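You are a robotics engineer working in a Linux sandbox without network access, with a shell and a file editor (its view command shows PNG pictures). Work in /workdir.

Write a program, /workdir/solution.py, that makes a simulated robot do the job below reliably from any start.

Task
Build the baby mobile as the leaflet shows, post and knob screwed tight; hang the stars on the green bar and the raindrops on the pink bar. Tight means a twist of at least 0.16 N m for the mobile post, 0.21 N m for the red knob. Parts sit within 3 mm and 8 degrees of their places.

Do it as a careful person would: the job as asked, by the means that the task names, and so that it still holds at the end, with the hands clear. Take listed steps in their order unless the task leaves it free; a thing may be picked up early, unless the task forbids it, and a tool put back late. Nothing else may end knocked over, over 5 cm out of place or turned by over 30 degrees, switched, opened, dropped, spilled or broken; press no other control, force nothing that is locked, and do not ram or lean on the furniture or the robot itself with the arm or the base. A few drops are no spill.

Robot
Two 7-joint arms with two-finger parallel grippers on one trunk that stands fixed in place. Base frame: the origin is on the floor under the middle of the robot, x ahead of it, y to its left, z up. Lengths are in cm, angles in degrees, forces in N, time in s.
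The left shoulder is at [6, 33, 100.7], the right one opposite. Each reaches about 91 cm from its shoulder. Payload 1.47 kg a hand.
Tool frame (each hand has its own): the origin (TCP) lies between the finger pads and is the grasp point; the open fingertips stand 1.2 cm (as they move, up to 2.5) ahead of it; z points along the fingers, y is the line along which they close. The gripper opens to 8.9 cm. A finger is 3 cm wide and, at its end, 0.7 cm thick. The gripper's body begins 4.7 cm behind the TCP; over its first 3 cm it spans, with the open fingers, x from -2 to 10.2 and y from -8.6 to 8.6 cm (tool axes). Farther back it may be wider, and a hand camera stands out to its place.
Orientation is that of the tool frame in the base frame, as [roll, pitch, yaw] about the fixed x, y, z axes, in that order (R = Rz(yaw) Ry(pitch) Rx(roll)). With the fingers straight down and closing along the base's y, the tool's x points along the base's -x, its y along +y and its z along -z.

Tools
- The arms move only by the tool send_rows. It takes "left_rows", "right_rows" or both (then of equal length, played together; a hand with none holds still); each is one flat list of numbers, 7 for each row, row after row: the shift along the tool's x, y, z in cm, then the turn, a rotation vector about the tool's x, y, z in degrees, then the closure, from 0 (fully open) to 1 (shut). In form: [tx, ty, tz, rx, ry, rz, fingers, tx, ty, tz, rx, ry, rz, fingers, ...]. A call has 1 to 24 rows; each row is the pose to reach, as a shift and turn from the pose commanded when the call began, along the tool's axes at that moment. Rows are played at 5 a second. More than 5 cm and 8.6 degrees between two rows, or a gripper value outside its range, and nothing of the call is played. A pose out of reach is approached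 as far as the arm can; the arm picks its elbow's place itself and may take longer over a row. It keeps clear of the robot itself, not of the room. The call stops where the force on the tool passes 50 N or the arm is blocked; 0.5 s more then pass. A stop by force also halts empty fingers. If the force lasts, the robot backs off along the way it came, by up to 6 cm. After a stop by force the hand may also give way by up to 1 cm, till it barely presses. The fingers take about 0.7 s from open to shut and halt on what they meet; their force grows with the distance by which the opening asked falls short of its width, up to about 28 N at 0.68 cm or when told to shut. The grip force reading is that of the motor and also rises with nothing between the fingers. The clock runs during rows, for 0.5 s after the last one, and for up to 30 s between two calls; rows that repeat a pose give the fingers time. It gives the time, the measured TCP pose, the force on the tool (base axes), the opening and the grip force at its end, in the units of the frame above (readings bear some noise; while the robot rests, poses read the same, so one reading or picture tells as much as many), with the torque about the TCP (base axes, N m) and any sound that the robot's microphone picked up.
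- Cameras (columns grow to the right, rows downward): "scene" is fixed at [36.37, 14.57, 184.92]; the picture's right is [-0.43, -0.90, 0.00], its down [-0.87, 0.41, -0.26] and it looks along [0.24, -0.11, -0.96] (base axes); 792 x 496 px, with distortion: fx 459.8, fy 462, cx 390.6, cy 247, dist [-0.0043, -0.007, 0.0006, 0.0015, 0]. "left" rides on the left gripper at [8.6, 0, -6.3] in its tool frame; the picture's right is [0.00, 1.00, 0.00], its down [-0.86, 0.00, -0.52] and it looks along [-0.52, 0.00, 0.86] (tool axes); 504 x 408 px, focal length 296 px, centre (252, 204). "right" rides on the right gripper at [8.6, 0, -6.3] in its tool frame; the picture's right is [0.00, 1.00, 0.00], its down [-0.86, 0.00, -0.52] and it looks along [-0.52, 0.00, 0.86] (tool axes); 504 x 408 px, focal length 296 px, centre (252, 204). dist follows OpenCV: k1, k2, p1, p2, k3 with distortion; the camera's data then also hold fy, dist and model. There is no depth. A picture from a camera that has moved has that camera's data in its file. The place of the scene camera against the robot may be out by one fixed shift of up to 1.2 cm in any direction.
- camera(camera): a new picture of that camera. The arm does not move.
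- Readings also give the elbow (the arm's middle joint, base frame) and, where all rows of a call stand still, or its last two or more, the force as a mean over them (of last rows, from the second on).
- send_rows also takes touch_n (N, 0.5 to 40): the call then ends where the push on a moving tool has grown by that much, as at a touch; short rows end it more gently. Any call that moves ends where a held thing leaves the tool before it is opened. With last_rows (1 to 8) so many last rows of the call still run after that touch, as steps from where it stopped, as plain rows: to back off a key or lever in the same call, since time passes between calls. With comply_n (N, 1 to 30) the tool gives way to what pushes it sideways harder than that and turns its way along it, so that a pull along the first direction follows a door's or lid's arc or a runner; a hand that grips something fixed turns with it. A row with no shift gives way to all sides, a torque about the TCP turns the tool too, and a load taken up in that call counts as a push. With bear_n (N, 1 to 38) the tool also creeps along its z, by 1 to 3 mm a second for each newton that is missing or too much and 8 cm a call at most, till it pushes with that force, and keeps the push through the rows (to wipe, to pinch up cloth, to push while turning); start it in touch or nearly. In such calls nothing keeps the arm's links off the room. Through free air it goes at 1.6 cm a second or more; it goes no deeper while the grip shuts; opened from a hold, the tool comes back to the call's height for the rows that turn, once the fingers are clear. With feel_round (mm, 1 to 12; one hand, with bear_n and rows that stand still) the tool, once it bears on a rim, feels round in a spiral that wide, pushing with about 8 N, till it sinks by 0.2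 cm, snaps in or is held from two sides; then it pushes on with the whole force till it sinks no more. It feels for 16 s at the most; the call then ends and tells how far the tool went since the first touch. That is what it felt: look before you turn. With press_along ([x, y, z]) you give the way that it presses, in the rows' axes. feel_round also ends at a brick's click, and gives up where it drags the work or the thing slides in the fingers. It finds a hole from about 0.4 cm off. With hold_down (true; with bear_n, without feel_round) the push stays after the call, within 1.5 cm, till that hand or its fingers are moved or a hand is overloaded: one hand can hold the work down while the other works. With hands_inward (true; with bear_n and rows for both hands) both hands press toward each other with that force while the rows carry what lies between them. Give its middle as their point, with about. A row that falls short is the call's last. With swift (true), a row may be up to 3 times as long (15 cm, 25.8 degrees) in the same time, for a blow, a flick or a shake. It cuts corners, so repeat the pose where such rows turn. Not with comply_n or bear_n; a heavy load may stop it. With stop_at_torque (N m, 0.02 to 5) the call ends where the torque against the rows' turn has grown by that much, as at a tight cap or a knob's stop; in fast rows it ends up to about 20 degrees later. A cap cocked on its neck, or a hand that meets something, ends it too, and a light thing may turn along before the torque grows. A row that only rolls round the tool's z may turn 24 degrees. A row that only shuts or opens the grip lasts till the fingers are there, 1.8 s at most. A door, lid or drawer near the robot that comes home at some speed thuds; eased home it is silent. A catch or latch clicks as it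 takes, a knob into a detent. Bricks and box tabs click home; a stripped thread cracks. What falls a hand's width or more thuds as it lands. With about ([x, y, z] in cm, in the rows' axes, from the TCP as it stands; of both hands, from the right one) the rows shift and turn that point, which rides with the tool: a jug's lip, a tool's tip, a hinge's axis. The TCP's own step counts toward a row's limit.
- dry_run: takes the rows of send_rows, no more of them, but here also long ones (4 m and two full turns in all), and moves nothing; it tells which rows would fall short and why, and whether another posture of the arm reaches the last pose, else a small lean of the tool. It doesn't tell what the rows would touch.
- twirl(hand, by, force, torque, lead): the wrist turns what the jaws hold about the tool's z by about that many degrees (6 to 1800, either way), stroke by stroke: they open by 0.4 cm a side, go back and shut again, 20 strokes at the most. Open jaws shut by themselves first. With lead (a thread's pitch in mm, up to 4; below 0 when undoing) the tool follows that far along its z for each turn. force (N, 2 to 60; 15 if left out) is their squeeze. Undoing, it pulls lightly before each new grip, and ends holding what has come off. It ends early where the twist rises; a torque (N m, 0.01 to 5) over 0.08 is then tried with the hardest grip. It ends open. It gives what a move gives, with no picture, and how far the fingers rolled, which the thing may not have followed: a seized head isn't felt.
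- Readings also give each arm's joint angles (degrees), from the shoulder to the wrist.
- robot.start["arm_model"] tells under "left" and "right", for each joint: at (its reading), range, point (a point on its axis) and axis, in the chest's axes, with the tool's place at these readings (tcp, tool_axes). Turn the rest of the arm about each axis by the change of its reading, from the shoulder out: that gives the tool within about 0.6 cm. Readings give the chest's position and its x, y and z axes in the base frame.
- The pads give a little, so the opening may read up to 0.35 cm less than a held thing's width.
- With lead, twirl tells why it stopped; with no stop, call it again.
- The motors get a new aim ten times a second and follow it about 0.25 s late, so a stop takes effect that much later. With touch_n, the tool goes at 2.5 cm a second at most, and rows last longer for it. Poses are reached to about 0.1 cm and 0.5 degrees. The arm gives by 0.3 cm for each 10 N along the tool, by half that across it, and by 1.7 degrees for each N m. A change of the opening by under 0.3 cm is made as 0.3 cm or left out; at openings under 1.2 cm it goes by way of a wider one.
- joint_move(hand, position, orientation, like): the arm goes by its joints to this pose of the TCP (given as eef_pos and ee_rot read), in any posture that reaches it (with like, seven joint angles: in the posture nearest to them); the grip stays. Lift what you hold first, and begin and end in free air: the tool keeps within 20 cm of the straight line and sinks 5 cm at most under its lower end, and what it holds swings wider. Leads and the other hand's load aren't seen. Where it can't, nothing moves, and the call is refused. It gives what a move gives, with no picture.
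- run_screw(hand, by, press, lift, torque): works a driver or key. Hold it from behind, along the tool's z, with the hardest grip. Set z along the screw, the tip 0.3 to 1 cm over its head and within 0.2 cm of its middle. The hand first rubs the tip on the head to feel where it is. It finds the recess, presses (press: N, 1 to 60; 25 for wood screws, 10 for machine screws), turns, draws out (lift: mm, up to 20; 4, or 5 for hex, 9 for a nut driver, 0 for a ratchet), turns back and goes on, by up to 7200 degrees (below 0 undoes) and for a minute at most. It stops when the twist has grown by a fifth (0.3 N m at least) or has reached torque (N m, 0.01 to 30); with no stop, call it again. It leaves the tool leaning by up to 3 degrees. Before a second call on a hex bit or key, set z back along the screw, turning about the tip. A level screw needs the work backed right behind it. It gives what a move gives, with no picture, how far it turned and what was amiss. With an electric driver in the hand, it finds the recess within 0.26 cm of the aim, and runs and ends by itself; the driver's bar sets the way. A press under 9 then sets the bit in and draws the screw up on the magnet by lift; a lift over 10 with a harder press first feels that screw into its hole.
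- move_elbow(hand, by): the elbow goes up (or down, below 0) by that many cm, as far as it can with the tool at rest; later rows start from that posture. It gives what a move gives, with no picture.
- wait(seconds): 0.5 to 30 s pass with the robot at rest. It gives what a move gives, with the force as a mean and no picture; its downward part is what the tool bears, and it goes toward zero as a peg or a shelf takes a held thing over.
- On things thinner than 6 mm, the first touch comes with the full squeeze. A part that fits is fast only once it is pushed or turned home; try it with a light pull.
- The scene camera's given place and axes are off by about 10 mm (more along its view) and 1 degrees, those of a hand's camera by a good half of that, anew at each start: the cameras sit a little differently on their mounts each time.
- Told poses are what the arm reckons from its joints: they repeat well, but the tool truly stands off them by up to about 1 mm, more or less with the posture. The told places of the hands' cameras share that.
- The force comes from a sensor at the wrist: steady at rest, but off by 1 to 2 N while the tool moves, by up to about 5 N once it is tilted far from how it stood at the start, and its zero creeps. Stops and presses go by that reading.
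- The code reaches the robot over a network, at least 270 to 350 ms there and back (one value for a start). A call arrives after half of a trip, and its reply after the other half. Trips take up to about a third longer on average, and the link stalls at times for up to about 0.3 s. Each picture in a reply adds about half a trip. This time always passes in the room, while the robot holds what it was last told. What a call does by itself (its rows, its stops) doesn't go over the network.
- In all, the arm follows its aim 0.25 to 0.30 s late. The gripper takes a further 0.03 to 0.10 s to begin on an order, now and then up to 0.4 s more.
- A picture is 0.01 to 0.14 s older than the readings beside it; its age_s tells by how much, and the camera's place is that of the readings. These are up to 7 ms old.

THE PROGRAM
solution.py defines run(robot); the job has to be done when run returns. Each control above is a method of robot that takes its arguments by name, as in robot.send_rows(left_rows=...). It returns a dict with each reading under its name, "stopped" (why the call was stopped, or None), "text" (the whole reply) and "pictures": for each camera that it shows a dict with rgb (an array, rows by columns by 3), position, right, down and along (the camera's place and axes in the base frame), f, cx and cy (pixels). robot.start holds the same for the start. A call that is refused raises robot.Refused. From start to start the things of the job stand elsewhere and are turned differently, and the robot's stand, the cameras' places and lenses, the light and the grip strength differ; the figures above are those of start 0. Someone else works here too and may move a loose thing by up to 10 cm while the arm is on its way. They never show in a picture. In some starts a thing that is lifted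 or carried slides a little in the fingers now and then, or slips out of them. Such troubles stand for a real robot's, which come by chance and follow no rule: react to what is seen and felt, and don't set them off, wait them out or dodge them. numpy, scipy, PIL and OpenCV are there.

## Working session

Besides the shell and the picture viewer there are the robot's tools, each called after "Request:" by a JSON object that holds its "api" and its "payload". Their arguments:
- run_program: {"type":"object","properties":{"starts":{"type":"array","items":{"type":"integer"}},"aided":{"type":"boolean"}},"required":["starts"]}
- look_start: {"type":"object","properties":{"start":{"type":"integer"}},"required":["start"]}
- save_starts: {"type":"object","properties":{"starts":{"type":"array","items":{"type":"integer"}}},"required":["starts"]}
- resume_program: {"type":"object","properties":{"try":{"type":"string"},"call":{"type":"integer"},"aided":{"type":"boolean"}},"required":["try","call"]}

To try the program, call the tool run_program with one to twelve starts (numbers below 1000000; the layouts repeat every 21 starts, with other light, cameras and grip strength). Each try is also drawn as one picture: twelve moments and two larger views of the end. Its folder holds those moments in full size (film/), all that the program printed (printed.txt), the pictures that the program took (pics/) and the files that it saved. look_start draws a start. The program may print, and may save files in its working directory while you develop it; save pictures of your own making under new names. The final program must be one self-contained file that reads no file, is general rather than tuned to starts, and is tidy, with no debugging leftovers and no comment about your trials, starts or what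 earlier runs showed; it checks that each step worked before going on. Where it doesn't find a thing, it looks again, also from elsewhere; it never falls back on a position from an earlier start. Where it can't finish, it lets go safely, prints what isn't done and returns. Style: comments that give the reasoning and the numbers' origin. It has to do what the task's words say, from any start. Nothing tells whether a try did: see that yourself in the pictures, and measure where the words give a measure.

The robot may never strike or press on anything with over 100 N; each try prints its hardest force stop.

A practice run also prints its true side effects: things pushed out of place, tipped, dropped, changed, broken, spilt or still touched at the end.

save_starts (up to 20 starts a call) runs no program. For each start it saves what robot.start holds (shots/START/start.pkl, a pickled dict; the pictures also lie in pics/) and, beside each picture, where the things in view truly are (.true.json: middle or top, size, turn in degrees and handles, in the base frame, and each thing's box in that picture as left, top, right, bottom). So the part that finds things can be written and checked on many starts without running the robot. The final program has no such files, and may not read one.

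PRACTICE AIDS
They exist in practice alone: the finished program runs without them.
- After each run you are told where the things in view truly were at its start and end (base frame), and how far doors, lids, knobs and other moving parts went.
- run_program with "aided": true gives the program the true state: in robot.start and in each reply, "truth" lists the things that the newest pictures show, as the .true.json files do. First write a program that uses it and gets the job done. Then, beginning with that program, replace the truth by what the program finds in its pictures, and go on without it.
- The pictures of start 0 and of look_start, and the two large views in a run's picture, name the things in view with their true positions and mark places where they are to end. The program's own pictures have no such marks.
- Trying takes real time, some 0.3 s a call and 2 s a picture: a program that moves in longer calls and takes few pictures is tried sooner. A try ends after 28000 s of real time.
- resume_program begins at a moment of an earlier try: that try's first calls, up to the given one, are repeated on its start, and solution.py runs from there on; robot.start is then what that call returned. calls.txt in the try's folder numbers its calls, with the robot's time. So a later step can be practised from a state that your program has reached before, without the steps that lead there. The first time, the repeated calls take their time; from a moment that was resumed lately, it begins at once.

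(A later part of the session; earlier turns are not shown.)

```bash
cd /workdir; cat m/5_handle.py
```

```text
# ---------------------------------------------------------------- taking and putting down

BACK = 5.0      # the straight way of the empty hand to and from a part
LIFT = 5.0 * Z  # the straight way of a part from and to the table
NEAR = 61.0     # within this distance of its shoulder a hand works upright over the mobile
FLOOR = 0.24    # the least height of the fingers over the table

# A place for a part in the mobile's frame, the way to it from free air, and its price.
Goal = namedtuple('Goal', 'seat entry price')
# What a part is fetched for: by which arms, to which goals, and a choice of the holds that suit.
Errand = namedtuple('Errand', 'arms goals suitable', defaults=((), lambda holds: holds))


def usable(arm, room, pose, entry, holds, enough=np.inf):
    """The holds that work for a part at this pose, with what they cost there.

    The hand has to fit round the part, come and go along its own axis, and take the part along
    the entry. The cheapest holds are checked first, until there are enough.
    """
    tools = pose @ holds.poses
    prices = np.full(holds.count, np.inf)
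    for width in np.unique(holds.widths):
        balls = np.vstack([hand_balls(width), hand_balls(width + SPARE)])
        same = np.flatnonzero(holds.widths == width)
        lowest = (tools[same, 2, :3] @ balls[:, :3].T - balls[:, 3]).min(1) + tools[same, 2, 3]
        prices[same[lowest > TABLE + FLOOR]] = 0
    prices[tools[:, 2, 2] > 0.42] = np.inf  # the wrist would hang down to the table
    for stations in (tools, tools @ shift(-BACK * Z), shift(entry) @ tools):
        left = prices < np.inf
        prices[left] = np.maximum(prices[left], arm.strain(stations[left]) if left.any() else 0)
    # Fingers that point upward, or a camera below them, lose the table as a plain background.
    holds = holds.dearer(prices + 2 * ramp(tools[:, 2, 0], -0.2, -0.8) + 4 * ramp(tools[:, 2, 2], 0, 1))
    prices = np.full(holds.count, np.inf)
    for first in range(0, holds.count, 200):
        batch = holds.where(slice(first, first + 200))
        tools = pose @ batch.poses
        gaps = np.min([room.gap(*arm.chain.links(arm.chain.solve(each)[0])) - spare for each, spare
                       in ((tools, 1.5), (tools @ shift(-BACK * Z), 0.5), (shift(entry) @ tools, 0.5))], 0)
        for width in np.unique(batch.widths):
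            same = batch.widths == width
            for share in (0, 0.5, 1):
                empty, loaded = tools[same] @ shift(-share * BACK * Z), shift(share * entry) @ tools[same]
                gaps[same] = np.min([gaps[same], room.hand_gap(empty, width + SPARE, False),
                                     room.hand_gap(loaded, width, False)], 0)
        prices[first:first + 200] = np.where(gaps > 0.35, 2.5 * ramp(gaps, 2, 0.35) ** 2, np.inf)
        if np.isfinite(prices).sum() >= enough:
            break
    return holds.dearer(prices)


def on_axis(holds):
    """The holds from above whose TCP is on the part's axis, as nearly as a real grip gets."""
    return holds.where((holds.poses[:, 2, 2] < -0.99) & (norm(place(holds.poses)[:, :2]) < 0.55))


def from_above(holds):
    """The holds that close across the part's axis and slant by 45 degrees at most, the less the better."""
    holds = holds.where((holds.poses[:, 2, 2] < -0.69) & (np.abs(holds.poses[:, 2, 1]) < 0.1))
    return holds.dearer(2 * (1 + holds.poses[:, 2, 2]))


def by_end(holds):
    """The holds near a bar's +x end that come from its underside, slanting toward its middle."""
    along = holds.poses[:, :3, 2]
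    tips = place(holds.poses) + fingertip(2.4) * along
    return holds.where((tips[:, 0] > 6.9) & (along[:, 0] < -0.45) & (along[:, 2] > 0.45))


def on_end(pose, angle=68):
    """A lying bar's pose with its +x end raised by that angle, about the bead at its other end."""
    return pose @ swing(np.eye(4), -13.1 * X, -angle * Y)


def laying_arc(pose, hold):
    """The tool's way from a bar that stands on its end, till the bar lies and the tool is upright."""
    start = on_end(pose) @ hold
    upright = unit(np.cross(Z, start[:3, 2])) * angle_between(start[:3, 2], -Z)
    pads = [place(on_end(pose, angle) @ shift((8.3, 0, -0.3))) for angle in range(68, 3, -4)]
    return np.array([shift(point - pads[0]) @ swing(start, pads[0], min(k / 13, 1) * upright)
                     for k, point in enumerate(pads)])


def cheapest(options):
    """The option whose last item, a Holds, has the lowest price; None if all are empty."""
    return min((option for option in options if option[-1].count),
               key=lambda option: option[-1].prices[0], default=None)


class Handling(Bench):
    """Gets parts into a hand in the way that their next step needs."""

    def builder(self):
        """The arm that stacks and screws: the one on the side where those parts lie."""
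        parts = [b.middle for b in (self.post, self.drum, self.green, self.pink, self.knob)]
        return self.nearest_arm(np.mean(parts, 0))

    def user(self, part):
        return self.nearest_arm(part.middle) if part.shape in (STAR, RAINDROP) else self.builder

    def way_out(self, body):
        """How a loose part leaves its place: up, or off the peg that it hangs on."""
        if body.pose[2, 3] < TABLE + 15:
            return LIFT * (body is not self.mobile)
        if body.shape in (STAR, RAINDROP):
            return 4 * unit((place(body.pose) - place(self.mobile.pose)) * (X + Y))
        return (TABLE + 28 - body.pose[2, 3]) * Z

    def ways_to_take(self, arm, body, room, holds):
        """Those of the holds that work where the body lies; if it is in a hand, the one it has."""
        if not body.holder:
            return usable(arm, room, body.pose, self.way_out(body), holds)
        own = Holds(inverse(body.pose)[None], np.array([arm.gap]), np.zeros(1))
        return own.where(np.array([body.holder is arm]))

    def plan(self, body, errand, room, base=None):
        """The cheapest (arm, goal, holds) that gets the body to a goal in one go, or None.

        base: the frame that the goals are given in, if it is not the mobile as it stands.
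        """
        pose, suitable, options = self.mobile.pose if base is None else base, errand.suitable, []
        for arm in errand.arms:
            holds = suitable(self.ways_to_take(arm, body, room, suitable(holds_of(body.shape))))
            options += [(arm, goal, usable(arm, room, pose @ goal.seat, pose[:3, :3] @ goal.entry,
                                           holds.dearer(goal.price), 60)) for goal in errand.goals]
        return cheapest(options)

    def fetch(self, body, errand):
        """Gets the body into a hand that can take it to a goal; returns that arm and goal."""
        for _ in range(12):
            if not body.holder and not body.sure:
                self.find(body)
            firm = not body.holder or body.sure and self.check_grip(body.holder, body.holder.look())
            plan = firm and self.plan(body, errand, Room(self.others(body)))
            if not plan:
                self.move_aside(body, errand)
            elif body.holder:
                return plan[:2]
            else:
                self.take(plan[0], body, plan[2])
        raise Trouble(f'there is no way to hold the {body.name}')

    def take(self, arm, body, wanted):
        """Looks from afar and from near, grips the body by one of the holds, and lifts it."""
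        holds, views = wanted, []
        for back in (14, BACK, BACK, BACK, BACK):
            station = body.pose @ holds.poses[:1] @ shift(-back * Z)
            if back > BACK and (arm.strain(station) > 3 or Room(self.others()).hand_gap(station, OPEN) < 2):
                continue
            arm.fingers(holds.widths[0] + SPARE)
            self.go(arm, station[0])
            views = views[-1:] + [arm.look()]
            self.sight(body, views)
            self.refresh(views[-1], body)
            holds = self.ways_to_take(arm, body, Room(self.others(body)), wanted)
            if not holds.count:
                raise Trouble(f'the {body.name} cannot be taken as planned')
            steps = inverse(arm.pose) @ body.pose @ holds.poses @ shift(-BACK * Z)
            astray = norm(place(steps)) / 1.5 + norm(rotation_vector(steps)) / 12
            best = (holds.prices + 0.3 * astray).argmin()
            holds = holds.where([best])
            if astray[best] < 1.5:
                break
        else:
            raise Trouble(f'the {body.name} does not stay put')
        grasp, width, way_out = body.pose @ holds.poses[0], holds.widths[0], self.way_out(body)
        arm.fingers(width + SPARE)
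        arm.line(grasp @ shift(-(BACK - 1) * Z))
        arm.approach(grasp)
        if not arm.grip(width):
            body.sure = False
            arm.missed.append(grasp)
            raise Trouble(f'the fingers did not get the {body.name}')
        # The pads centre the part and square it up; along them it stays where it lay.
        short = inverse(arm.pose) @ grasp
        body.pose = shift(place(short) * (X + Z)) @ turn(rotation_vector(short) * Y) @ inverse(holds.poses[0])
        body.holder, arm.held = arm, body
        result, = fit([body], [GRIPPED], [arm.look()], self.others())
        arm.first_seen = result.body.pose if result.support > CLOSE else body.pose
        arm.gripped = body.pose = body.pose if alike(body.pose, arm.first_seen, 0.4, 4) else arm.first_seen
        arm.line(shift(way_out) @ arm.pose, 1.5)

    def check_grip(self, arm, view):
        """Measures how the part sits between the pads, since it may have slid or swung.

        One view from so near is off by up to 2 mm, but always alike: only the change since the
        first view of this grip counts.
        """
        body, others = arm.held, self.others()
        result, = fit([body.at(arm.first_seen)], [GRIPPED], [view], others)
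        for steps, doubt in ((range(-1, 2), 0.8), (range(-4, 5), 0.65)):
            if result.support < doubt:
                swings = [0] if body.shape is KNOB else steps  # a near ball does not show its swing
                poses = [shift((x, 0, z)) @ swing(body.pose, 2 * Z, 18 * k * Y)
                         for x, z, k in itertools.product(steps, (0, 1), swings)]
                if body.shape in (STAR, RAINDROP):  # the ring can also roll between the pads
                    poses += [*body.pose @ turns(Z, range(-36, 37, 6))]
                best = max((fit([body.at(pose)], [GRIPPED], [view], others)[0] for pose in poses),
                           key=lambda each: each.worth)
                result = best if best.worth > 1.2 * result.worth else result
        if not self.believe(body, result):
            return False
        # A shift along the line of sight hardly shows, and the fit wanders by 5 mm that way.
        sight, change = unit(place(body.pose) - place(view.camera.told)), place(body.pose - arm.first_seen)
        still = alike(shift(-0.85 * sight * (sight @ change)) @ body.pose, arm.first_seen, 0.14, 2.6)
        body.pose = arm.gripped if still else body.pose @ inverse(arm.first_seen) @ arm.gripped
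        return True

    def release(self, arm):
        """Lets go and backs off; returns a view of what was let go."""
        arm.unload()
        arm.let_go(BACK)
        return arm.look()

    def free_places(self, body, user, room, site):
        """(price, pose) of places on the table that suit the user's arm, cheapest first."""
        here = carry(body.holder.pose, body.middle[None])[0] if body.holder else body.middle
        spots = grid(100, 2.5) + TABLE * Z
        spots, roll = spots[self.off_table(spots) < -3], ROLL * (body is self.knob)
        prices = (0.3 * np.maximum(np.abs(level_distance(spots, user.chain.shoulder) - 52 - roll) - 7, 0)
                  + 0.02 * level_distance(spots, here)
                  + 4 * ramp(level_distance(spots, site), 26, 10)         # the hand needs room there
                  + 0.3 * np.maximum(self.off_table(spots) + 10 + roll, 0))  # it may be nudged
        spots, prices = spots[prices < prices.min() + 8], prices[prices < prices.min() + 8]
        core, found = 0.6 * body.shape.corners + 0.4 * body.shape.centre, []
        for number, rest in enumerate(body.shape.rests):
            for yaw in turns(Z, range(0, 360, 30)):
                poses = shift(spots) @ yaw @ rest
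                gaps = room.body_gap(poses, body.shape, False)
                total = prices + 4 * number + 3 * ramp(gaps, 4, 1.5)
                good = np.flatnonzero((gaps > 1.5) & (self.off_table(carry(poses, core)).max(1) < -1))
                good = good[np.argsort(total[good])]
                good = good[np.sort(thin(spots[good], 7))[:8]]
                found += zip(total[good], poses[good])
        return sorted(found, key=lambda each: each[0])

    def ways_to_put(self, body, ways, room, places, over=0):
        """(arm, pose, holds) for the first 30 places that one of the ways reaches, cheapest first."""
        options = (cheapest((arm, twin, usable(arm, room, shift(over * Z) @ twin, LIFT, holds.dearer(price), 60))
                            for arm, holds in ways.items() for twin in body.shape.rolled(pose))
                   for price, pose in places)
        return sorted(itertools.islice(filter(None, options), 30), key=lambda option: option[2].prices[0])

    def move_aside(self, body, errand, coming=()):
        """Puts the body where the errand can be done from, or else at least somewhere better.

        coming: bodies that stand for room that will be needed later; the last is the mobile.
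        """
        room, later = Room(self.others(body)), Room([*self.others(body), *coming])
        ways = {arm: self.ways_to_take(arm, body, room, holds_of(body.shape)) for arm in self.arms}
        if not any(holds.count for holds in ways.values()):
            return self.free(body)
        site = place((self.mobile, *coming)[-1].pose)
        user = min(errand.arms, key=lambda arm: level_distance(arm.chain.shoulder, site))
        places = self.free_places(body, user, later, site)
        options = self.ways_to_put(body, ways, room, places)
        if body.holder and not options:
            # Anywhere will do; if the part has slid, the fingertips may meet the table before it.
            anywhere = self.free_places(body, body.holder, later, site)
            options = (self.ways_to_put(body, ways, room, anywhere)
                       or self.ways_to_put(body, ways, room, anywhere, 1.2))
        if not options:
            if body.holder:
                raise Trouble(f'there is no place for the {body.name}')
            return self.free(body)

        def serves(pose, errand=errand, base=None):
            there = Body(body.name, body.shape, pose)
            return self.plan(there, errand, later, base) if errand.goals else self.handy(there, errand.arms, later)

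        choice = next((option for option in options if serves(option[1])), None)
        if not choice:  # it takes two moves, and the first has to lead on to a place that serves
            good = itertools.islice(filter(serves, (pose for _, pose in places[:48:5])), 4)
            onward = Errand(self.arms, [Goal(pose, LIFT, 0) for pose in good])
            choice = next((option for option in options if serves(option[1], onward, np.eye(4))), options[0])
        arm, pose, holds = choice
        if not body.holder:
            self.take(arm, body, holds)
        self.set_down(arm, pose)

    def handy(self, body, arms, room):
        """Whether one of the arms can take the body without much strain."""
        holds = holds_of(body.shape)
        return any((usable(arm, room, body.pose, LIFT, holds, 1).prices < 6).any() for arm in arms)

    def set_down(self, arm, pose):
        body = arm.held
        self.go(arm, shift(LIFT) @ pose @ inverse(body.pose))
        view = arm.look()
        self.check_grip(arm, view)
        self.refresh(view)
        if Room(self.others()).body_gap(pose[None], body.shape, False) < 0.7:
            raise Trouble(f'the place for the {body.name} is taken')
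        goal = pose @ inverse(body.pose)
        if not (arm.feel(shift(1.0 * Z) @ goal, 0.4, 6) or arm.feel(shift(-2.5 * Z) @ goal, 0.12)):
            raise Trouble(f'the {body.name} did not meet the table')
        view = self.release(arm)
        body.pose = pose
        self.sight(body, [view])

    def turn_over(self, bar):
        """Rights a bar that lies upside down, which no grip on the table can do by itself.

        Held by one end, it is stood on its other end, a little past upright. Then the hand comes
        down in an arc, and the bar swings between the pads till it lies on its proper side.
        """
        arm, room, goals = self.builder, Room(self.others(bar)), []
        usual = frame(Z - X, -Z, (10, 0, -2))  # a hold at 45 degrees, the camera away from the table
        for price, pose in self.free_places(bar, arm, room, place(self.mobile.pose)):
            arc = laying_arc(pose, usual)
            if pose[2, 2] > 0.9 and room.hand_gap(arc, 2.4 + SPARE, False).min() > 1:
                goals.append(Goal(inverse(self.mobile.pose) @ on_end(pose), LIFT, price + arm.strain(arc).max()))
        goals = sorted((goal for goal in goals if goal.price < np.inf), key=lambda goal: goal.price)[:12]
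        if not goals:
            raise Trouble(f'there is no room to turn the {bar.name} over')
        pose = on_end(self.mobile.pose @ self.fetch(bar, Errand([arm], goals, by_end))[1].seat, -68)
        arc = laying_arc(pose, inverse(bar.pose))
        self.go(arm, shift(LIFT) @ arc[0])
        arm.feel(shift(-Z) @ arc[0], 0.3)
        if not arm.send(arc[1:], touch_n=20):
            arm.feel(shift(-2.5 * Z) @ arc[-1], 0.15, 6)
        view = self.release(arm)
        bar.pose = pose
        self.sight(bar, [view])

    def free(self, body):
        """Helps a part that no hand can take: by a push, or by taking a neighbour away."""
        room, shoulder = Room(self.others(body)), self.nearest_arm(body.middle).chain.shoulder
        offsets = []
        for offset in carry(turns(Z, range(0, 360, 20)), np.outer((2.5, 5), X)).reshape(-1, 3):
            poses = shift(np.linspace(0 * offset, offset, 6)) @ body.pose
            gaps = np.minimum(room.body_gap(poses, body.shape, False), 2.5)  # room for a finger
            there = body.at(poses[-1])
            before, after = (max(level_distance(b.middle, shoulder), NEAR) for b in (body, there))
            if (gaps.min() > min(gaps[0], 1) - 0.2
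                    and self.off_table(there.middle) < max(self.off_table(body.middle), -2)):
                gain = before - after + gaps[-1] - gaps[0] + 6 * self.handy(there, self.arms, room)
                offsets += [(gain, offset)] if gain > 1.5 else []
        for _, offset in sorted(offsets, key=lambda each: -each[0]):
            ways = [way for arm in self.arms for way in self.ways_to_push(arm, body, offset, room)]
            if ways:
                return self.push(body, *min(ways, key=lambda way: way[0])[1:])
        own = Room([body])
        near = [b for b in self.others(body, self.leaflet, self.mobile)
                if own.body_gap(b.pose[None], b.shape, False)[0] < Room.FAR
                and self.handy(b, self.arms, Room(self.others(b)))]
        if not near:
            raise Trouble(f'the {body.name} is out of reach')
        neighbour = min(near, key=lambda b: level_distance(b.middle, shoulder))
        lane = shift(np.outer((0, 5, 10), unit((shoulder - body.middle) * (X + Y)))) @ body.pose
        return self.clear_away(neighbour, [body.at(pose) for pose in lane], self.mobile.pose)

    def ways_to_push(self, arm, body, offset, room):
        """(price, arm, start, end) for the shut fingers to push the body by that offset."""
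        own, tips, way = Room([body]), hand_balls(0), unit(offset)
        out, across = unit((body.middle - arm.chain.shoulder) * (X + Y)), np.cross(Z, way)
        breadth = np.ptp(carry(body.pose, body.shape.skin) @ across)
        leans = [toward(heading(out) + aside) * np.tan(np.radians(tilt))
                 for tilt in (20, 32, 43) for aside in (0, -45, 45)]
        for share, lean, roll in itertools.product(
                (0, -0.3, 0.3) if breadth > 12 else (0,), [0, *leans], range(0, 360, 90)):
            tool = frame(lean - Z, way) @ turn(roll * Z)
            height = TABLE + 0.4 - (carry(tool, tips[:, :3])[:, 2] - tips[:, 3]).min()
            aim = (body.middle + share * breadth * across - fingertip(0) * tool[:3, 2]) * (X + Y) + height * Z
            poses = shift(aim - np.outer(np.arange(body.shape.radius + 6, 0, -0.4), way)) @ tool
            free = np.minimum.accumulate(own.hand_gap(poses, 0, False)) > 1.0
            if free[0] and not free[-1]:
                start = poses[free.sum() - 1]
                path = shift([LIFT, *np.linspace(0 * way, offset + way, 5)]) @ start
                # Fingers that slant back over the part tend to wedge on top of it.
                price = arm.strain(path).max() + 2 * abs(share) + 3 * ramp(np.sum(lean * way), -0.35, -0.9)
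                if price < np.inf and min(room.hand_gap(path, 0, False).min(),
                                          room.gap(*arm.chain.links(arm.chain.solve(path)[0])).min() - 1) > 0.5:
                    yield price, arm, start, path[-1]

    def push(self, body, arm, start, end):
        arm.fingers(0)
        self.go(arm, shift(LIFT) @ start)
        was = body.middle
        self.refresh(arm.look())
        if level_distance(was, body.middle) < 0.7:
            arm.approach(start)
            arm.feel(end, 0.2, 8)
            way = place(arm.pose) - place(start)
            body.pose, body.sure = shift(0.8 * way * (X + Y)) @ body.pose, False
            arm.line(shift(-0.8 * unit(way)) @ arm.pose)
            arm.line(shift(LIFT) @ arm.pose)

    def clear_away(self, part, lane, site):
        """Takes a part out of a lane of bodies, and away from the mobile that will stand at the site."""
        if not part.sure:
            self.find(part)
        self.move_aside(part, Errand([self.user(part)]), [*lane, Body('mobile', ENVELOPE, site)])
```

```bash
cd /workdir; cat m/6_job.py
```

```text
# ---------------------------------------------------------------- building the mobile

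# Each part's height over its seat when its hole first meets the stud below it.
MEETS = {POST: 1.3, DRUM: 5.8, GREEN: 2.8, PINK: 2.0, KNOB: 1.2}
PITCH = 0.125  # of both threads, as for M8
STIFF = 0.09   # a twist that tells of the seat; a running thread takes about 0.03 N m
STUD = 26.8, 0.74  # the TCP's height that keeps the fingertips over the bars, and the stud's width
ATTEMPTS = 15


def top_hold(shape):
    """The TCP's height on the axis of a screw, and the screw's width there."""
    holds = on_axis(holds_of(shape)).dearer(0)
    return holds.poses[0, 2, 3], holds.widths[0]


class Job(Handling):
    """The leaflet's steps. Each can be begun again from whatever a failed attempt has left."""

    def add_to_mobile(self, part, seat, colour=None):
        self.mobile.shape = self.mobile.shape.plus(part.shape, seat, colour)
        self.bodies.remove(part)

    def remove_from_mobile(self, part):
        hung, self.hung = self.hung, {}
        self.mobile.shape = Shape('wood', [p for p in self.mobile.shape.pieces if p.colour != 'mask'])
        self.bodies += hung
        part.pose, part.sure = self.mobile.pose @ hung.pop(part), False
        for other, seat in hung.items():
            self.book(other, seat)

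    def sites(self):
        """Places for the foot where the builder can work upright over the mobile."""
        sites = grid(100, 1) + TABLE * Z
        # Only if the table stands far off may the foot's rim overhang its edge, by 1.5 cm at most.
        sites = sites[self.off_table(sites) < -6]
        excess = (np.maximum(level_distance(sites, self.builder.chain.shoulder) - NEAR, 0)
                  + 0.9 * np.maximum(self.off_table(sites) + 7.5, 0))
        return sites[excess < excess.min() + 0.3]

    def lanes(self, sites):
        """For each other thing and each site: whether it is in the foot's way, and their gap there."""
        lanes = np.linspace(place(self.mobile.pose) + 0 * sites, sites, 15)[..., :2]
        gaps = np.array([cKDTree(carry(body.pose, body.shape.skin)[:, :2]).query(lanes)[0]
                         for body in self.others(self.mobile)]) - 7.55
        # A part that lies close by the foot now is no hindrance if the foot leaves it behind.
        return gaps.min(1) < np.minimum(0.8, gaps[:, 0] - 0.1), gaps[:, -1]

    def place_foot(self):
        """Slides the foot by its stud to one of the sites."""
        foot, shoulder, sites = self.mobile, self.builder.chain.shoulder, self.sites()
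        for _ in range(12):
            if not foot.sure:
                self.find(foot)
            here = place(foot.pose)
            if level_distance(here, shoulder) < max(NEAR + 2, level_distance(sites, shoulder).max() + 1):
                return
            blocks, gaps = self.lanes(sites)
            best = (level_distance(sites, here) / 5 + 4 * blocks.sum(0)
                    + (ramp(gaps, 6, 0) * ~blocks).sum(0)).argmin()
            lane = shift(np.linspace(0 * here, sites[best] - here, 5)) @ foot.pose
            if blocks[:, best].any():
                self.clear_away(self.others(foot)[blocks[:, best].argmax()],
                                [foot.at(pose) for pose in lane], lane[-1])
            else:
                self.slide_foot(lane)
        raise Trouble('the foot stays out of reach')

    def make_room(self):
        """Moves the parts that the growing mobile would shut off."""
        for part in self.others(self.leaflet, self.mobile, self.post):
            users = self.arms if part is self.knob else [self.user(part)]
            for arms in [users] + 4 * [self.arms]:  # if need be, it is handed on later
                room = Room(self.others(part) + [Body('mobile', ENVELOPE, self.mobile.pose)])
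                if self.handy(part, arms, room):
                    break
                self.clear_away(part, [], self.mobile.pose)

    def slide_foot(self, lane):
        foot, room, options = self.mobile, Room(self.others(self.mobile)), []
        for arm in self.arms:
            holds = holds_of(FOOT)
            for pose in lane[::2]:
                holds = usable(arm, room, pose, 0 * Z, holds)
            options.append((arm, holds))
        if not cheapest(options):
            raise Trouble('no hand reaches the stud of the foot')
        arm, holds = cheapest(options)
        self.take(arm, foot, holds)
        way = (place(lane[-1]) - place(arm.pose @ foot.pose)) * (X + Y)
        if norm(way - place(lane[-1]) + place(lane[0])) < 1:  # else it was moved, and the lane is void
            arm.feel(shift(way) @ arm.pose, 0.5, 12)
        self.sight(foot, [self.release(arm)])

    def sight_mobile(self, views):
        """Measures the mobile; it is sought round its place if it is not there."""
        mobile, hiding = self.mobile, self.hiding(self.mobile)
        result, = fit([mobile], [STANDING], views, hiding)
        if result.support < CLOSE:
            self.believe(mobile, self.sought(mobile, views[-1:], hiding, mobile.middle))
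            raise Trouble('the mobile is not where it was')
        # A lean of the fit comes from the camera's error; the top, which is nearest, is what counts.
        top = mobile.shape.corners[:, 2].max() * Z
        mobile.pose = frame(Z, result.body.pose[:3, 0], carry(result.body.pose, top[None])[0] - top)

    def bring(self, arm, goal):
        """Takes the held part to its way in, and measures both it and the mobile from there.

        The part hides its own place, so the hand looks from a little to each side; it arrives on
        the side away from the table's edge. The post, wood like the foot, only stands out against
        the table, so it goes farther out on that side, and does so last.
        """
        self.mobile.pose[2, 3] = TABLE
        entry = self.mobile.pose[:3, :3] @ goal.entry
        station = shift(entry) @ self.mobile.pose @ goal.seat @ inverse(arm.held.pose)
        side = unit(np.cross(entry, place(station @ arm.camera.told) - place(station @ arm.held.pose)))
        side = min(side, -side, key=lambda way: self.off_table(place(station) + way))
        room, views, near = Room(self.others()), [], np.array((3.5, 2, 0))
        for offsets in (-near, (11, 8, *near)) if arm.held is self.post else (near, -near):
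            peeks = shift(np.outer(offsets, side)) @ station
            free = (arm.strain(peeks) < 6) & (arm.clearance(room, peeks, arm.chain.solve(peeks)[0]) > 1)
            self.go(arm, peeks[free.argmax() if free.any() else -1])
            views.append(arm.look())
        if not self.check_grip(arm, views[-1]):
            raise Trouble(f'the {arm.held.name} sits oddly in the fingers')
        self.sight_mobile(views)

    def over_seat(self, part, seat, height, offset=(0, 0, 0)):
        """The tool pose that holds the part at that height over its seat, off by (x, y, twist)."""
        x, y, twist = offset
        return shift((x, y, height)) @ self.mobile.pose @ seat @ turn(twist * Z) @ inverse(part.pose)

    def height_over(self, part, seat):
        pose = part.holder.pose @ part.pose if part.holder else part.pose
        return pose[2, 3] - (self.mobile.pose @ seat)[2, 3]

    def lower(self, arm, part, seat, home=0.3):
        """Lowers the part over the stud or the post till it rests less than home over its seat.

        The mobile tips at about 2 N sideways, so a part that misses the stud is lifted and tried
        again beside that spot. Once round the stud, it is rubbed into its 0.5 mm of play.
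        """
        self.mobile.pose[2, 3] = TABLE
        meets, offset = MEETS[part.shape], np.zeros(3)
        arm.settle(self.over_seat(part, seat, meets + 0.8))
        idle, height, tries, rubs = arm.force, meets, 0, 0
        while tries < 36 and rubs < 10:
            if height > meets - 0.25:
                # A sunflower's seeds cover a disc evenly; a thread is caught from 0.8 mm off.
                offset = 0.07 * tries ** 0.5 * toward(137.5 * tries)
                if tries:
                    arm.settle(self.over_seat(part, seat, meets + 0.3, offset))
                caught = arm.feel(self.over_seat(part, seat, meets - 0.4, offset), 0.07, 2.5)
                tries += 1
            else:
                self.rub(arm, part, seat, offset, rubs)
                offset = offset + 0.05 * (arm.force - idle) * (X + Y)  # the post pushes it to the middle
                caught, rubs = False, rubs + 1
            if not (caught or arm.feel(self.over_seat(part, seat, -0.6, offset), 0.12, 2.5) or rubs):
                arm.line(self.over_seat(part, seat, meets, offset), 1.5)
                raise Trouble(f'the {part.name} met nothing')
            height = self.height_over(part, seat)
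            if height > meets + 0.15:  # it has slid down between the pads
                part.pose = shift((meets - height) * arm.pose[2, :3]) @ part.pose
            # Below the last edge, a part is only held askew and settles once it is let go.
            if height < home or rubs > 2 and height < 0.5:
                return
        arm.line(self.over_seat(part, seat, meets + 1, offset), 0.5)
        part.sure = False  # it may be held the wrong way round, so it is to be put down and taken anew
        raise Trouble(f'the {part.name} catches on the post')

    def rub(self, arm, part, seat, offset, number):
        """Spirals out and in again with a little twist, under a push that no bar swings from."""
        height, reach = self.height_over(part, seat), (0.3, 0.2, 0.4)[number % 3]
        spiral = [reach * np.sin(k * np.pi / 24) ** 0.7 * toward(35 * k + 100 * number)
                  + 1.5 * np.sin(k * np.pi / 4) * Z for k in range(1, 24)] + [0 * Z]
        arm.send([self.over_seat(part, seat, height, offset + each) for each in spiral],
                 bear_n=2.5, press_along=(-arm.pose[2, :3]).tolist())
        arm.line(shift(0.12 * Z) @ arm.pose)

    def misfit(self, part, seat, views, slack):
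        """The part's pose in its seat's frame as the views show it, or None if it is not there.

        Mobile and part are fitted in the same views, so the camera's error drops out.
        """
        mobile, others = self.mobile, self.others(self.mobile, part)
        whole = Body('mobile', mobile.shape.plus(part.shape, seat, 'mask'), mobile.pose)
        pose = fit([whole], [STANDING], views, others)[0].body.pose
        result, = fit([part.at(pose @ seat)], [slack], views, others + [mobile.at(pose)])
        return inverse(pose @ seat) @ result.body.pose if result.support > CLOSE else None

    def on_seat(self, part, seat, views):
        """The post centres a part, so only its height and its lean can be wrong."""
        error = self.misfit(part, seat, views, (0.03, 0.03, 1, 3, 3, 3))
        return error is not None and abs(error[2, 3]) < 0.4 and angle_between(error[:3, 2], Z) < 4

    def on_post(self, part, height):
        """Whether a loose part is round the mobile's axis, at most that high over its seat."""
        return (not part.holder and level_distance(place(part.pose), place(self.mobile.pose)) < 0.6
                and abs(self.height_over(part, PLACES[part.shape][0])) < height)

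    def locate_both(self, part):
        for body in (self.mobile, part):
            if not body.sure and not body.holder:
                self.find(body)

    def stack(self, part):
        """Puts the drum or a bar over the post."""
        self.locate_both(part)
        seat, entry = PLACES[part.shape][0], (MEETS[part.shape] + 1.5) * Z
        if self.on_post(part, 0.4) and (part is self.drum or part.pose[2, 2] > 0):
            views = self.inspect(part.middle)  # it has fallen into its place
        else:
            if part is not self.drum and part.pose[2, 2] * (-1 if part.holder else 1) < -0.4:
                self.turn_over(part)
            spins = turns(Z, (0, 180) if part is self.pink else range(0, 360, 30))
            goals = [Goal(seat @ spin, entry, (part is self.green) * self.crowding(spin)) for spin in spins]
            arm, goal = self.fetch(part, Errand([self.builder], goals))
            self.bring(arm, goal)
            self.lower(arm, part, goal.seat)
            views = [self.release(arm)]
        if part is self.green:  # from now on the green bar gives the mobile its heading
            self.mobile.pose = frame(Z, part.pose[:3, 0], place(self.mobile.pose))
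        if not self.on_seat(part, seat, views):
            part.sure = False
            raise Trouble(f'the {part.name} is not on its seat')
        self.add_to_mobile(part, seat)

    def crowding(self, spin):
        """A price for pegs that would stand out over the parts that are stacked next."""
        pegs = carry(self.mobile.pose @ spin, 13.8 * np.array([X, Y, -X, -Y]))
        return sum(3 * ramp(level_distance(pegs, body.middle).min(), 12, 4)
                   for body in (self.pink, self.knob) if body.pose is not None)

    # ------------------------------------------------------------ the two screws

    def screw(self, part, start, torque):
        self.locate_both(part)
        if not (self.on_post(part, MEETS[part.shape] - 0.35) and part.pose[2, 2] > 0.99):
            start(part, [Goal(PLACES[part.shape][0] @ spin, (MEETS[part.shape] + 1.5) * Z, 0)
                         for spin in SPINS[::2]])
        self.tighten(part, torque)
        self.add_to_mobile(part, PLACES[part.shape][0])

    def start_post(self, post, goals):
        """Sets the post on its stud and, as it is tall, turns it till the thread has taken it."""
        arm, goal = self.fetch(post, Errand([self.builder], goals, on_axis))
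        # The post is round, so the wrist may begin far back and have a long stroke before it.
        roll = -arm.outward * arm.chain.solve(self.over_seat(post, goal.seat, 0)[None])[0][0, 6]
        goal = goal._replace(seat=goal.seat @ turn((roll + 100) * Z))
        self.bring(arm, goal)
        self.lower(arm, post, goal.seat, MEETS[POST] - 0.4)
        stroke = [swing(arm.pose, place(self.mobile.pose), -angle * Z) for angle in range(8, 161, 8)]
        arm.send(stroke, bear_n=5, press_along=(-arm.pose[2, :3]).tolist())
        if not -0.2 < self.height_over(post, goal.seat) < MEETS[POST] - 0.35:
            raise Trouble('the thread did not take the post')
        arm.unload()
        arm.let_go(2.5)

    def start_knob(self, knob, goals):
        """Sets the knob on its stud, where it stays by itself; so either hand and a slanting hold will do."""
        arm, goal = self.fetch(knob, Errand(self.arms, goals, from_above))
        self.bring(arm, goal)
        self.lower(arm, knob, goal.seat, MEETS[KNOB] - 0.4)
        arm.unload()
        arm.let_go(BACK)

    def hover(self, point, width):
        """Opens the builder's fingers over a point; views from opposite sides cancel each other's error."""
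        arm = self.builder
        arm.fingers(width + SPARE)
        self.go(arm, arm.upright(point + 3.5 * Z, 40))
        views = [arm.look()]
        arm.roll_to(arm.pose @ turn(-180 * Z), -180)
        return views + [arm.look()]

    def tighten(self, part, torque):
        """Turns a screw, stroke by stroke, till the wrist has felt more than that twist."""
        arm, seat = self.builder, PLACES[part.shape][0]
        over, width = top_hold(part.shape)
        views = self.hover(place(part.pose) + over * Z, width)
        if not self.believe(part, fit([part], [UPRIGHT], views, self.hiding(part))[0]):
            part.sure = self.mobile.sure = False
            raise Trouble(f'the {part.name} is not where it was')
        self.mobile.pose[:2, 3] = carry(part.pose, over * Z[None])[0, :2]
        height, rolled, twists = max(self.height_over(part, seat), 0), 0, []
        for _ in range(16):
            start = arm.upright(place(self.mobile.pose @ seat) + (over + height) * Z, -140)
            if rolled:
                arm.roll_to(start, -rolled)
            else:
                arm.approach(start)
            # A push keeps the foot from turning, but uses up some of the pads' hold; if the twist
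            # falls short, more push and less are tried by turns.
            rolled, twist = self.stroke(part, (5, 8, 3)[len(twists) % 3], torque + 0.07)
            height = max(height - PITCH * rolled / 360, 0)
            twists += [twist] if twist > STIFF else []
            # The reading is good to 0.02 N m. A weak grip may not give all of the margin aimed at.
            if max(twists, default=0) > torque + (0.07 if len(twists) < 3 else 0.03):
                break
        else:
            raise Trouble(f'the {part.name} does not get tight')
        arm.let_go(BACK)
        views = self.hover(place(self.mobile.pose @ seat) + over * Z, width)
        if part is self.knob:  # the bars may have turned along
            self.believe(self.mobile, self.turned(self.mobile.pose, views, self.others(self.mobile)))
        if not self.on_seat(part, seat, views):
            raise Trouble(f'the {part.name} is tight but not on its seat')

    def stroke(self, part, push, enough):
        """Grips a screw, turns it and lets go; returns the angle and the highest twist read.

        The pads slip at about 0.3 N m and would then roll the mobile sideways. So the hand turns
        fast only while the thread runs freely; else by steps of 4 degrees, each adding 0.06 N m.
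        """
        arm, width = self.builder, top_hold(part.shape)[1]
        idle, weight, top = arm.torque[2], arm.force[2], arm.pose[2, 3]
        rolled, twists, steps = 0, [0], 4
        held = arm.grip(width)
        while held and rolled < (290 if steps else 230) and max(twists) < enough:
            before = arm.pose
            if steps:
                stopped = arm.send(before @ turns(Z, (2, 4)), bear_n=push)
                twists.append(arm.torque[2] - idle)
            else:
                stopped = arm.send(before @ turns(Z, (15, 30, 45, 60)), bear_n=push, stop_at_torque=STIFF)
            steps = 4 if stopped or arm.torque[2] - idle > STIFF else max(steps - 1, 0)
            rolled += rotation_vector(inverse(before) @ arm.pose)[2]
            held = arm.gap > width - 0.5
            # Slipping pads also sink, and must not come to rub on the bar under the knob.
            if np.greater(twists, STIFF).sum() > 8 or top - arm.pose[2, 3] > 0.45:
                break
        if not held:
            part.sure = self.mobile.sure = False
            raise Trouble(f'the {part.name} is not between the fingers')
        # The arm has given 0.03 cm for each newton, and would lurch if let go under that load.
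        arm.send([arm.pose @ shift(-0.03 * (arm.force[2] - weight) * Z)])
        arm.fingers(width + SPARE)
        return rolled, max(twists)

    # ------------------------------------------------------------ the ornaments

    def turn_mobile(self, angle):
        """Turns the whole mobile clockwise, so that neither thread comes loose.

        It goes in portions, since after half a turn the two ends of a bar could not be told apart.
        """
        for _ in range(6):
            if angle < 10:
                return
            before = self.mobile.pose
            self.move_mobile(angle / np.ceil(angle / 151))
            angle += rotation_vector(inverse(before) @ self.mobile.pose)[2]
        raise Trouble('the mobile does not turn')

    def move_mobile(self, angle, way=0 * X):
        """Lifts the mobile by its knob, or else by the post's stud, to turn it and carry it that way."""
        arm, mobile, (over, width) = self.builder, self.mobile, top_hold(KNOB)
        top = PLACES[KNOB][0][2, 3] + over
        if self.knob in self.bodies:
            top, width = STUD
        self.sight_mobile(self.hover(place(mobile.pose) + top * Z, width))
        start = arm.upright(place(mobile.pose) + top * Z, -angle / 2)
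        arm.roll_to(shift(3.5 * Z) @ start, 140 - angle / 2)
        arm.approach(start)
        if not arm.grip(width):
            mobile.sure = False
            raise Trouble('the fingers did not get the mobile')
        # A dragged foot would take as much twist as the pads hold, or would tip the mobile.
        lift = 0.6 + norm(way) / 25
        arm.line(shift(lift * Z) @ start, 0.15)
        # It starts and stops gently, so that the ornaments do not swing.
        ease = (1 - np.cos(np.linspace(0, np.pi, 25)[1:])) / 2
        arm.send(shift(np.outer(ease, way)) @ arm.pose @ turns(Z, angle * ease))
        arm.feel(shift((start[2, 3] - 0.1 - arm.pose[2, 3]) * Z) @ arm.pose, 0.1, 5)
        mobile.pose = shift((place(arm.pose) - place(start)) * (X + Y)) @ mobile.pose
        arm.let_go(BACK)
        # The pads may have slipped, so it has turned by anything up to that angle.
        views = [arm.look()]
        self.believe(mobile, self.turned(mobile.pose @ turn(-angle / 2 * Z), views, self.others(mobile)))
        self.sight_mobile(views)

    def free(self, body):
        """A part that has fallen close by the mobile is freed by carrying the mobile off."""
        here, sites = place(self.mobile.pose), self.sites()
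        sites = sites[level_distance(sites, here) < 20]
        if self.post not in self.bodies and 7 < level_distance(body.middle, here) < 22 and len(sites):
            blocks, gaps = self.lanes(sites)
            prices = ramp(gaps, 10, 0).sum(0) + level_distance(sites, here) / 25
            order = np.argsort(prices)
            sites = sites[order[~blocks.any(0)[order]]]
            for site in sites[np.sort(thin(sites, 4))[:8]]:
                mobile = self.mobile.at(shift(site - here) @ self.mobile.pose)
                if self.handy(body, self.arms, Room(self.others(body, self.mobile) + [mobile])):
                    return self.move_mobile(0, site - here)
        return super().free(body)

    def pegs(self, shape, angle=0):
        """The goals for an ornament, priced for the mobile turned by that angle.

        The ring goes over a free peg's end bead, centred on the peg.
        """
        pose = self.mobile.pose @ turn(-angle * Z)
        return [Goal(shift(PLAY * Z) @ seat, 4.5 * seat[:3, 2],
                     0.5 * self.hazard(place(pose @ seat @ shift(4.5 * Z))))
                for seat in self.free_seats(shape)]

    def choose_ornament(self, loose):
        """The one to hang next, and by how much to turn the mobile for it; None if no turn helps."""
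        options = []
        for angle, part in itertools.product(range(0, 271, 30), loose):
            mobile = self.mobile.at(self.mobile.pose @ turn(-angle * Z))
            errand = Errand(self.arms, self.pegs(part.shape, angle))
            plan = self.plan(part, errand, Room(self.others(part, self.mobile) + [mobile]), mobile.pose)
            if plan:
                options.append((plan[2].prices[0] + 2.5 * (angle > 0) + angle / 200, part, angle))
        return min(options, key=lambda option: option[0], default=(0, loose[0], None))[1:]

    def prepare(self, loose):
        """Turns the mobile, and if need be moves an ornament, so that one can be hung; returns it."""
        for _ in range(6):
            part, angle = self.choose_ornament(loose)
            if angle == 0 or angle and not part.holder:
                self.turn_mobile(angle)
                return part
            if part.holder:
                self.move_aside(part, Errand([part.holder]))
                continue
            if not self.handy(part, self.arms, Room(self.others(part))):
                # Midway between two bars, a hand has the most room to get at it.
                bearing = heading(carry(inverse(self.mobile.pose), part.middle[None])[0])
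                self.turn_mobile((55 - bearing) % 90 - 10)
            self.clear_away(part, [], self.mobile.pose)
        raise Trouble(f'there is no way to hang the {part.name}')

    def hang(self, shape):
        """Hangs one more ornament of this kind on its bar."""
        loose = [body for body in self.bodies if body.shape is shape]
        loose = [body for body in loose if body.holder] or loose
        for part in loose:
            self.locate_both(part)
        for part, goal in itertools.product(loose, self.pegs(shape)):
            seat = shift(-PLAY * Z) @ goal.seat
            if not part.holder and norm(place(part.pose) - place(self.mobile.pose @ seat)) < 1:
                if self.hangs(part, seat, self.inspect(part.middle)):  # it has fallen into its place
                    return self.book(part, seat)
        part = self.prepare(loose)
        arm, goal = self.fetch(part, Errand(self.arms, self.pegs(shape)))
        self.bring(arm, goal)
        seat, home = shift(-PLAY * Z) @ goal.seat, self.over_seat(part, goal.seat, 0)
        outside = shift(self.mobile.pose[:3, :3] @ goal.entry) @ home
        arm.settle(outside)
        if arm.feel(home, 0.2, 2):
            arm.line(outside, 1)
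            raise Trouble(f'the {part.name} met the end of its peg')
        self.sight_mobile([arm.look()])
        # A ring comes to rest about 1 mm farther out on its peg than it is let go.
        arm.settle(self.over_seat(part, seat @ shift(-0.1 * Z), 0.1))
        # The view along the peg is a poor judge of depth, so a doubt is settled from above.
        if not (self.hangs(part, seat, [self.release(arm)]) or self.hangs(part, seat, self.inspect(part.middle))):
            part.sure = False
            raise Trouble(f'the {part.name} does not hang in its place')
        self.book(part, seat)

    def hangs(self, part, seat, views):
        """Whether it hangs near the middle of the free peg; gravity sees to the rest."""
        error = self.misfit(part, seat, views, (0.5, 0.5, 0.3, 8, 8, 8))
        return error is not None and norm(error[:2, 3]) < 0.5 and abs(error[2, 3]) < 0.3

    def book(self, part, seat):
        # It may swing, so it is no guide to the mobile's pose; it only hides and hinders.
        self.hung[part] = seat
        self.add_to_mobile(part, seat, 'mask')

    def review(self):
        """Checks with the hands clear that nothing has been knocked off its peg meanwhile."""
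        for arm in self.arms:
            self.park(arm)
        view = self.scene()
        for part, seat in list(self.hung.items()):
            pose = self.mobile.pose @ seat
            if view.sample(tint(part.shape.colour, view.rgb), carry(pose, part.shape.skin)).mean() > 0.3:
                continue
            self.remove_from_mobile(part)
            if self.hangs(part, seat, self.inspect(place(pose))):
                self.book(part, seat)
        while len(self.hung) < 4:
            self.hang(next(body.shape for body in self.bodies if body.shape in (STAR, RAINDROP)))
        for arm in self.arms:
            self.park(arm)

    # ------------------------------------------------------------ when an attempt fails

    def attempt(self, step, *arguments):
        """Tries a step till it works; False if it never does."""
        # A bad picture can leave a fit or a choice with nothing to work on, which numpy refuses.
        setbacks = Trouble, self.robot.Refused, ValueError, IndexError
        for number in range(ATTEMPTS):
            if number % 3 == 2:  # what keeps failing may rest on a wrong belief
                for body in self.others():
                    body.sure = False
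            try:
                step(*arguments)
                return True
            except setbacks as setback:
                print(f'Trying again: {setback}.')
            for arm in self.arms:
                with contextlib.suppress(*setbacks):
                    self.withdraw(arm)
        return False

    def withdraw(self, arm):
        """Gets a hand away from whatever it was at."""
        if arm.held is self.mobile:
            arm.unload()
        if arm.pose[2, 3] > TABLE + 33 or arm.parked:  # well over the finished mobile
            return
        if not arm.held and arm.closure == 1:
            arm.fingers(arm.gap + SPARE)
        ways = [straight(arm.pose, shift(BACK * way) @ arm.pose, 1.0) for way in (Z, -arm.pose[:3, 2])]
        room = Room(self.others())
        best = max(ways[:1] if arm.held else ways, key=lambda poses: arm.leeway(room, poses).mean())
        arm.feel(best[-1], 0.5, 6)

    def give_up(self):
        """Puts down what is held and takes the hands away."""
        def clear():
            for arm in self.arms:
                if arm.held:
                    self.move_aside(arm.held, Errand([arm]))
            for arm in self.arms:
                self.park(arm)

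        self.attempt(clear)


def run(robot):
    job = Job(robot)
    steps = [('looking round', job.survey), ('finding the parts', job.find_rest),
             ('placing the foot', job.place_foot), ('making room', job.make_room),
             ('screwing the post tight', job.screw, job.post, job.start_post, 0.16),
             ('stacking the drum', job.stack, job.drum),
             ('stacking the green bar', job.stack, job.green),
             ('stacking the pink bar', job.stack, job.pink),
             ('screwing the knob tight', job.screw, job.knob, job.start_knob, 0.21),
             ('hanging the first star', job.hang, STAR), ('hanging the second star', job.hang, STAR),
             ('hanging the first raindrop', job.hang, RAINDROP),
             ('hanging the second raindrop', job.hang, RAINDROP), ('the last check', job.review)]
    for number, (name, *step) in enumerate(steps):
        if not job.attempt(*step):
            job.give_up()
            print('Not done:', ', '.join(name for name, *_ in steps[number:]) + '.')
            return
        print(f'Done: {name}.')
```

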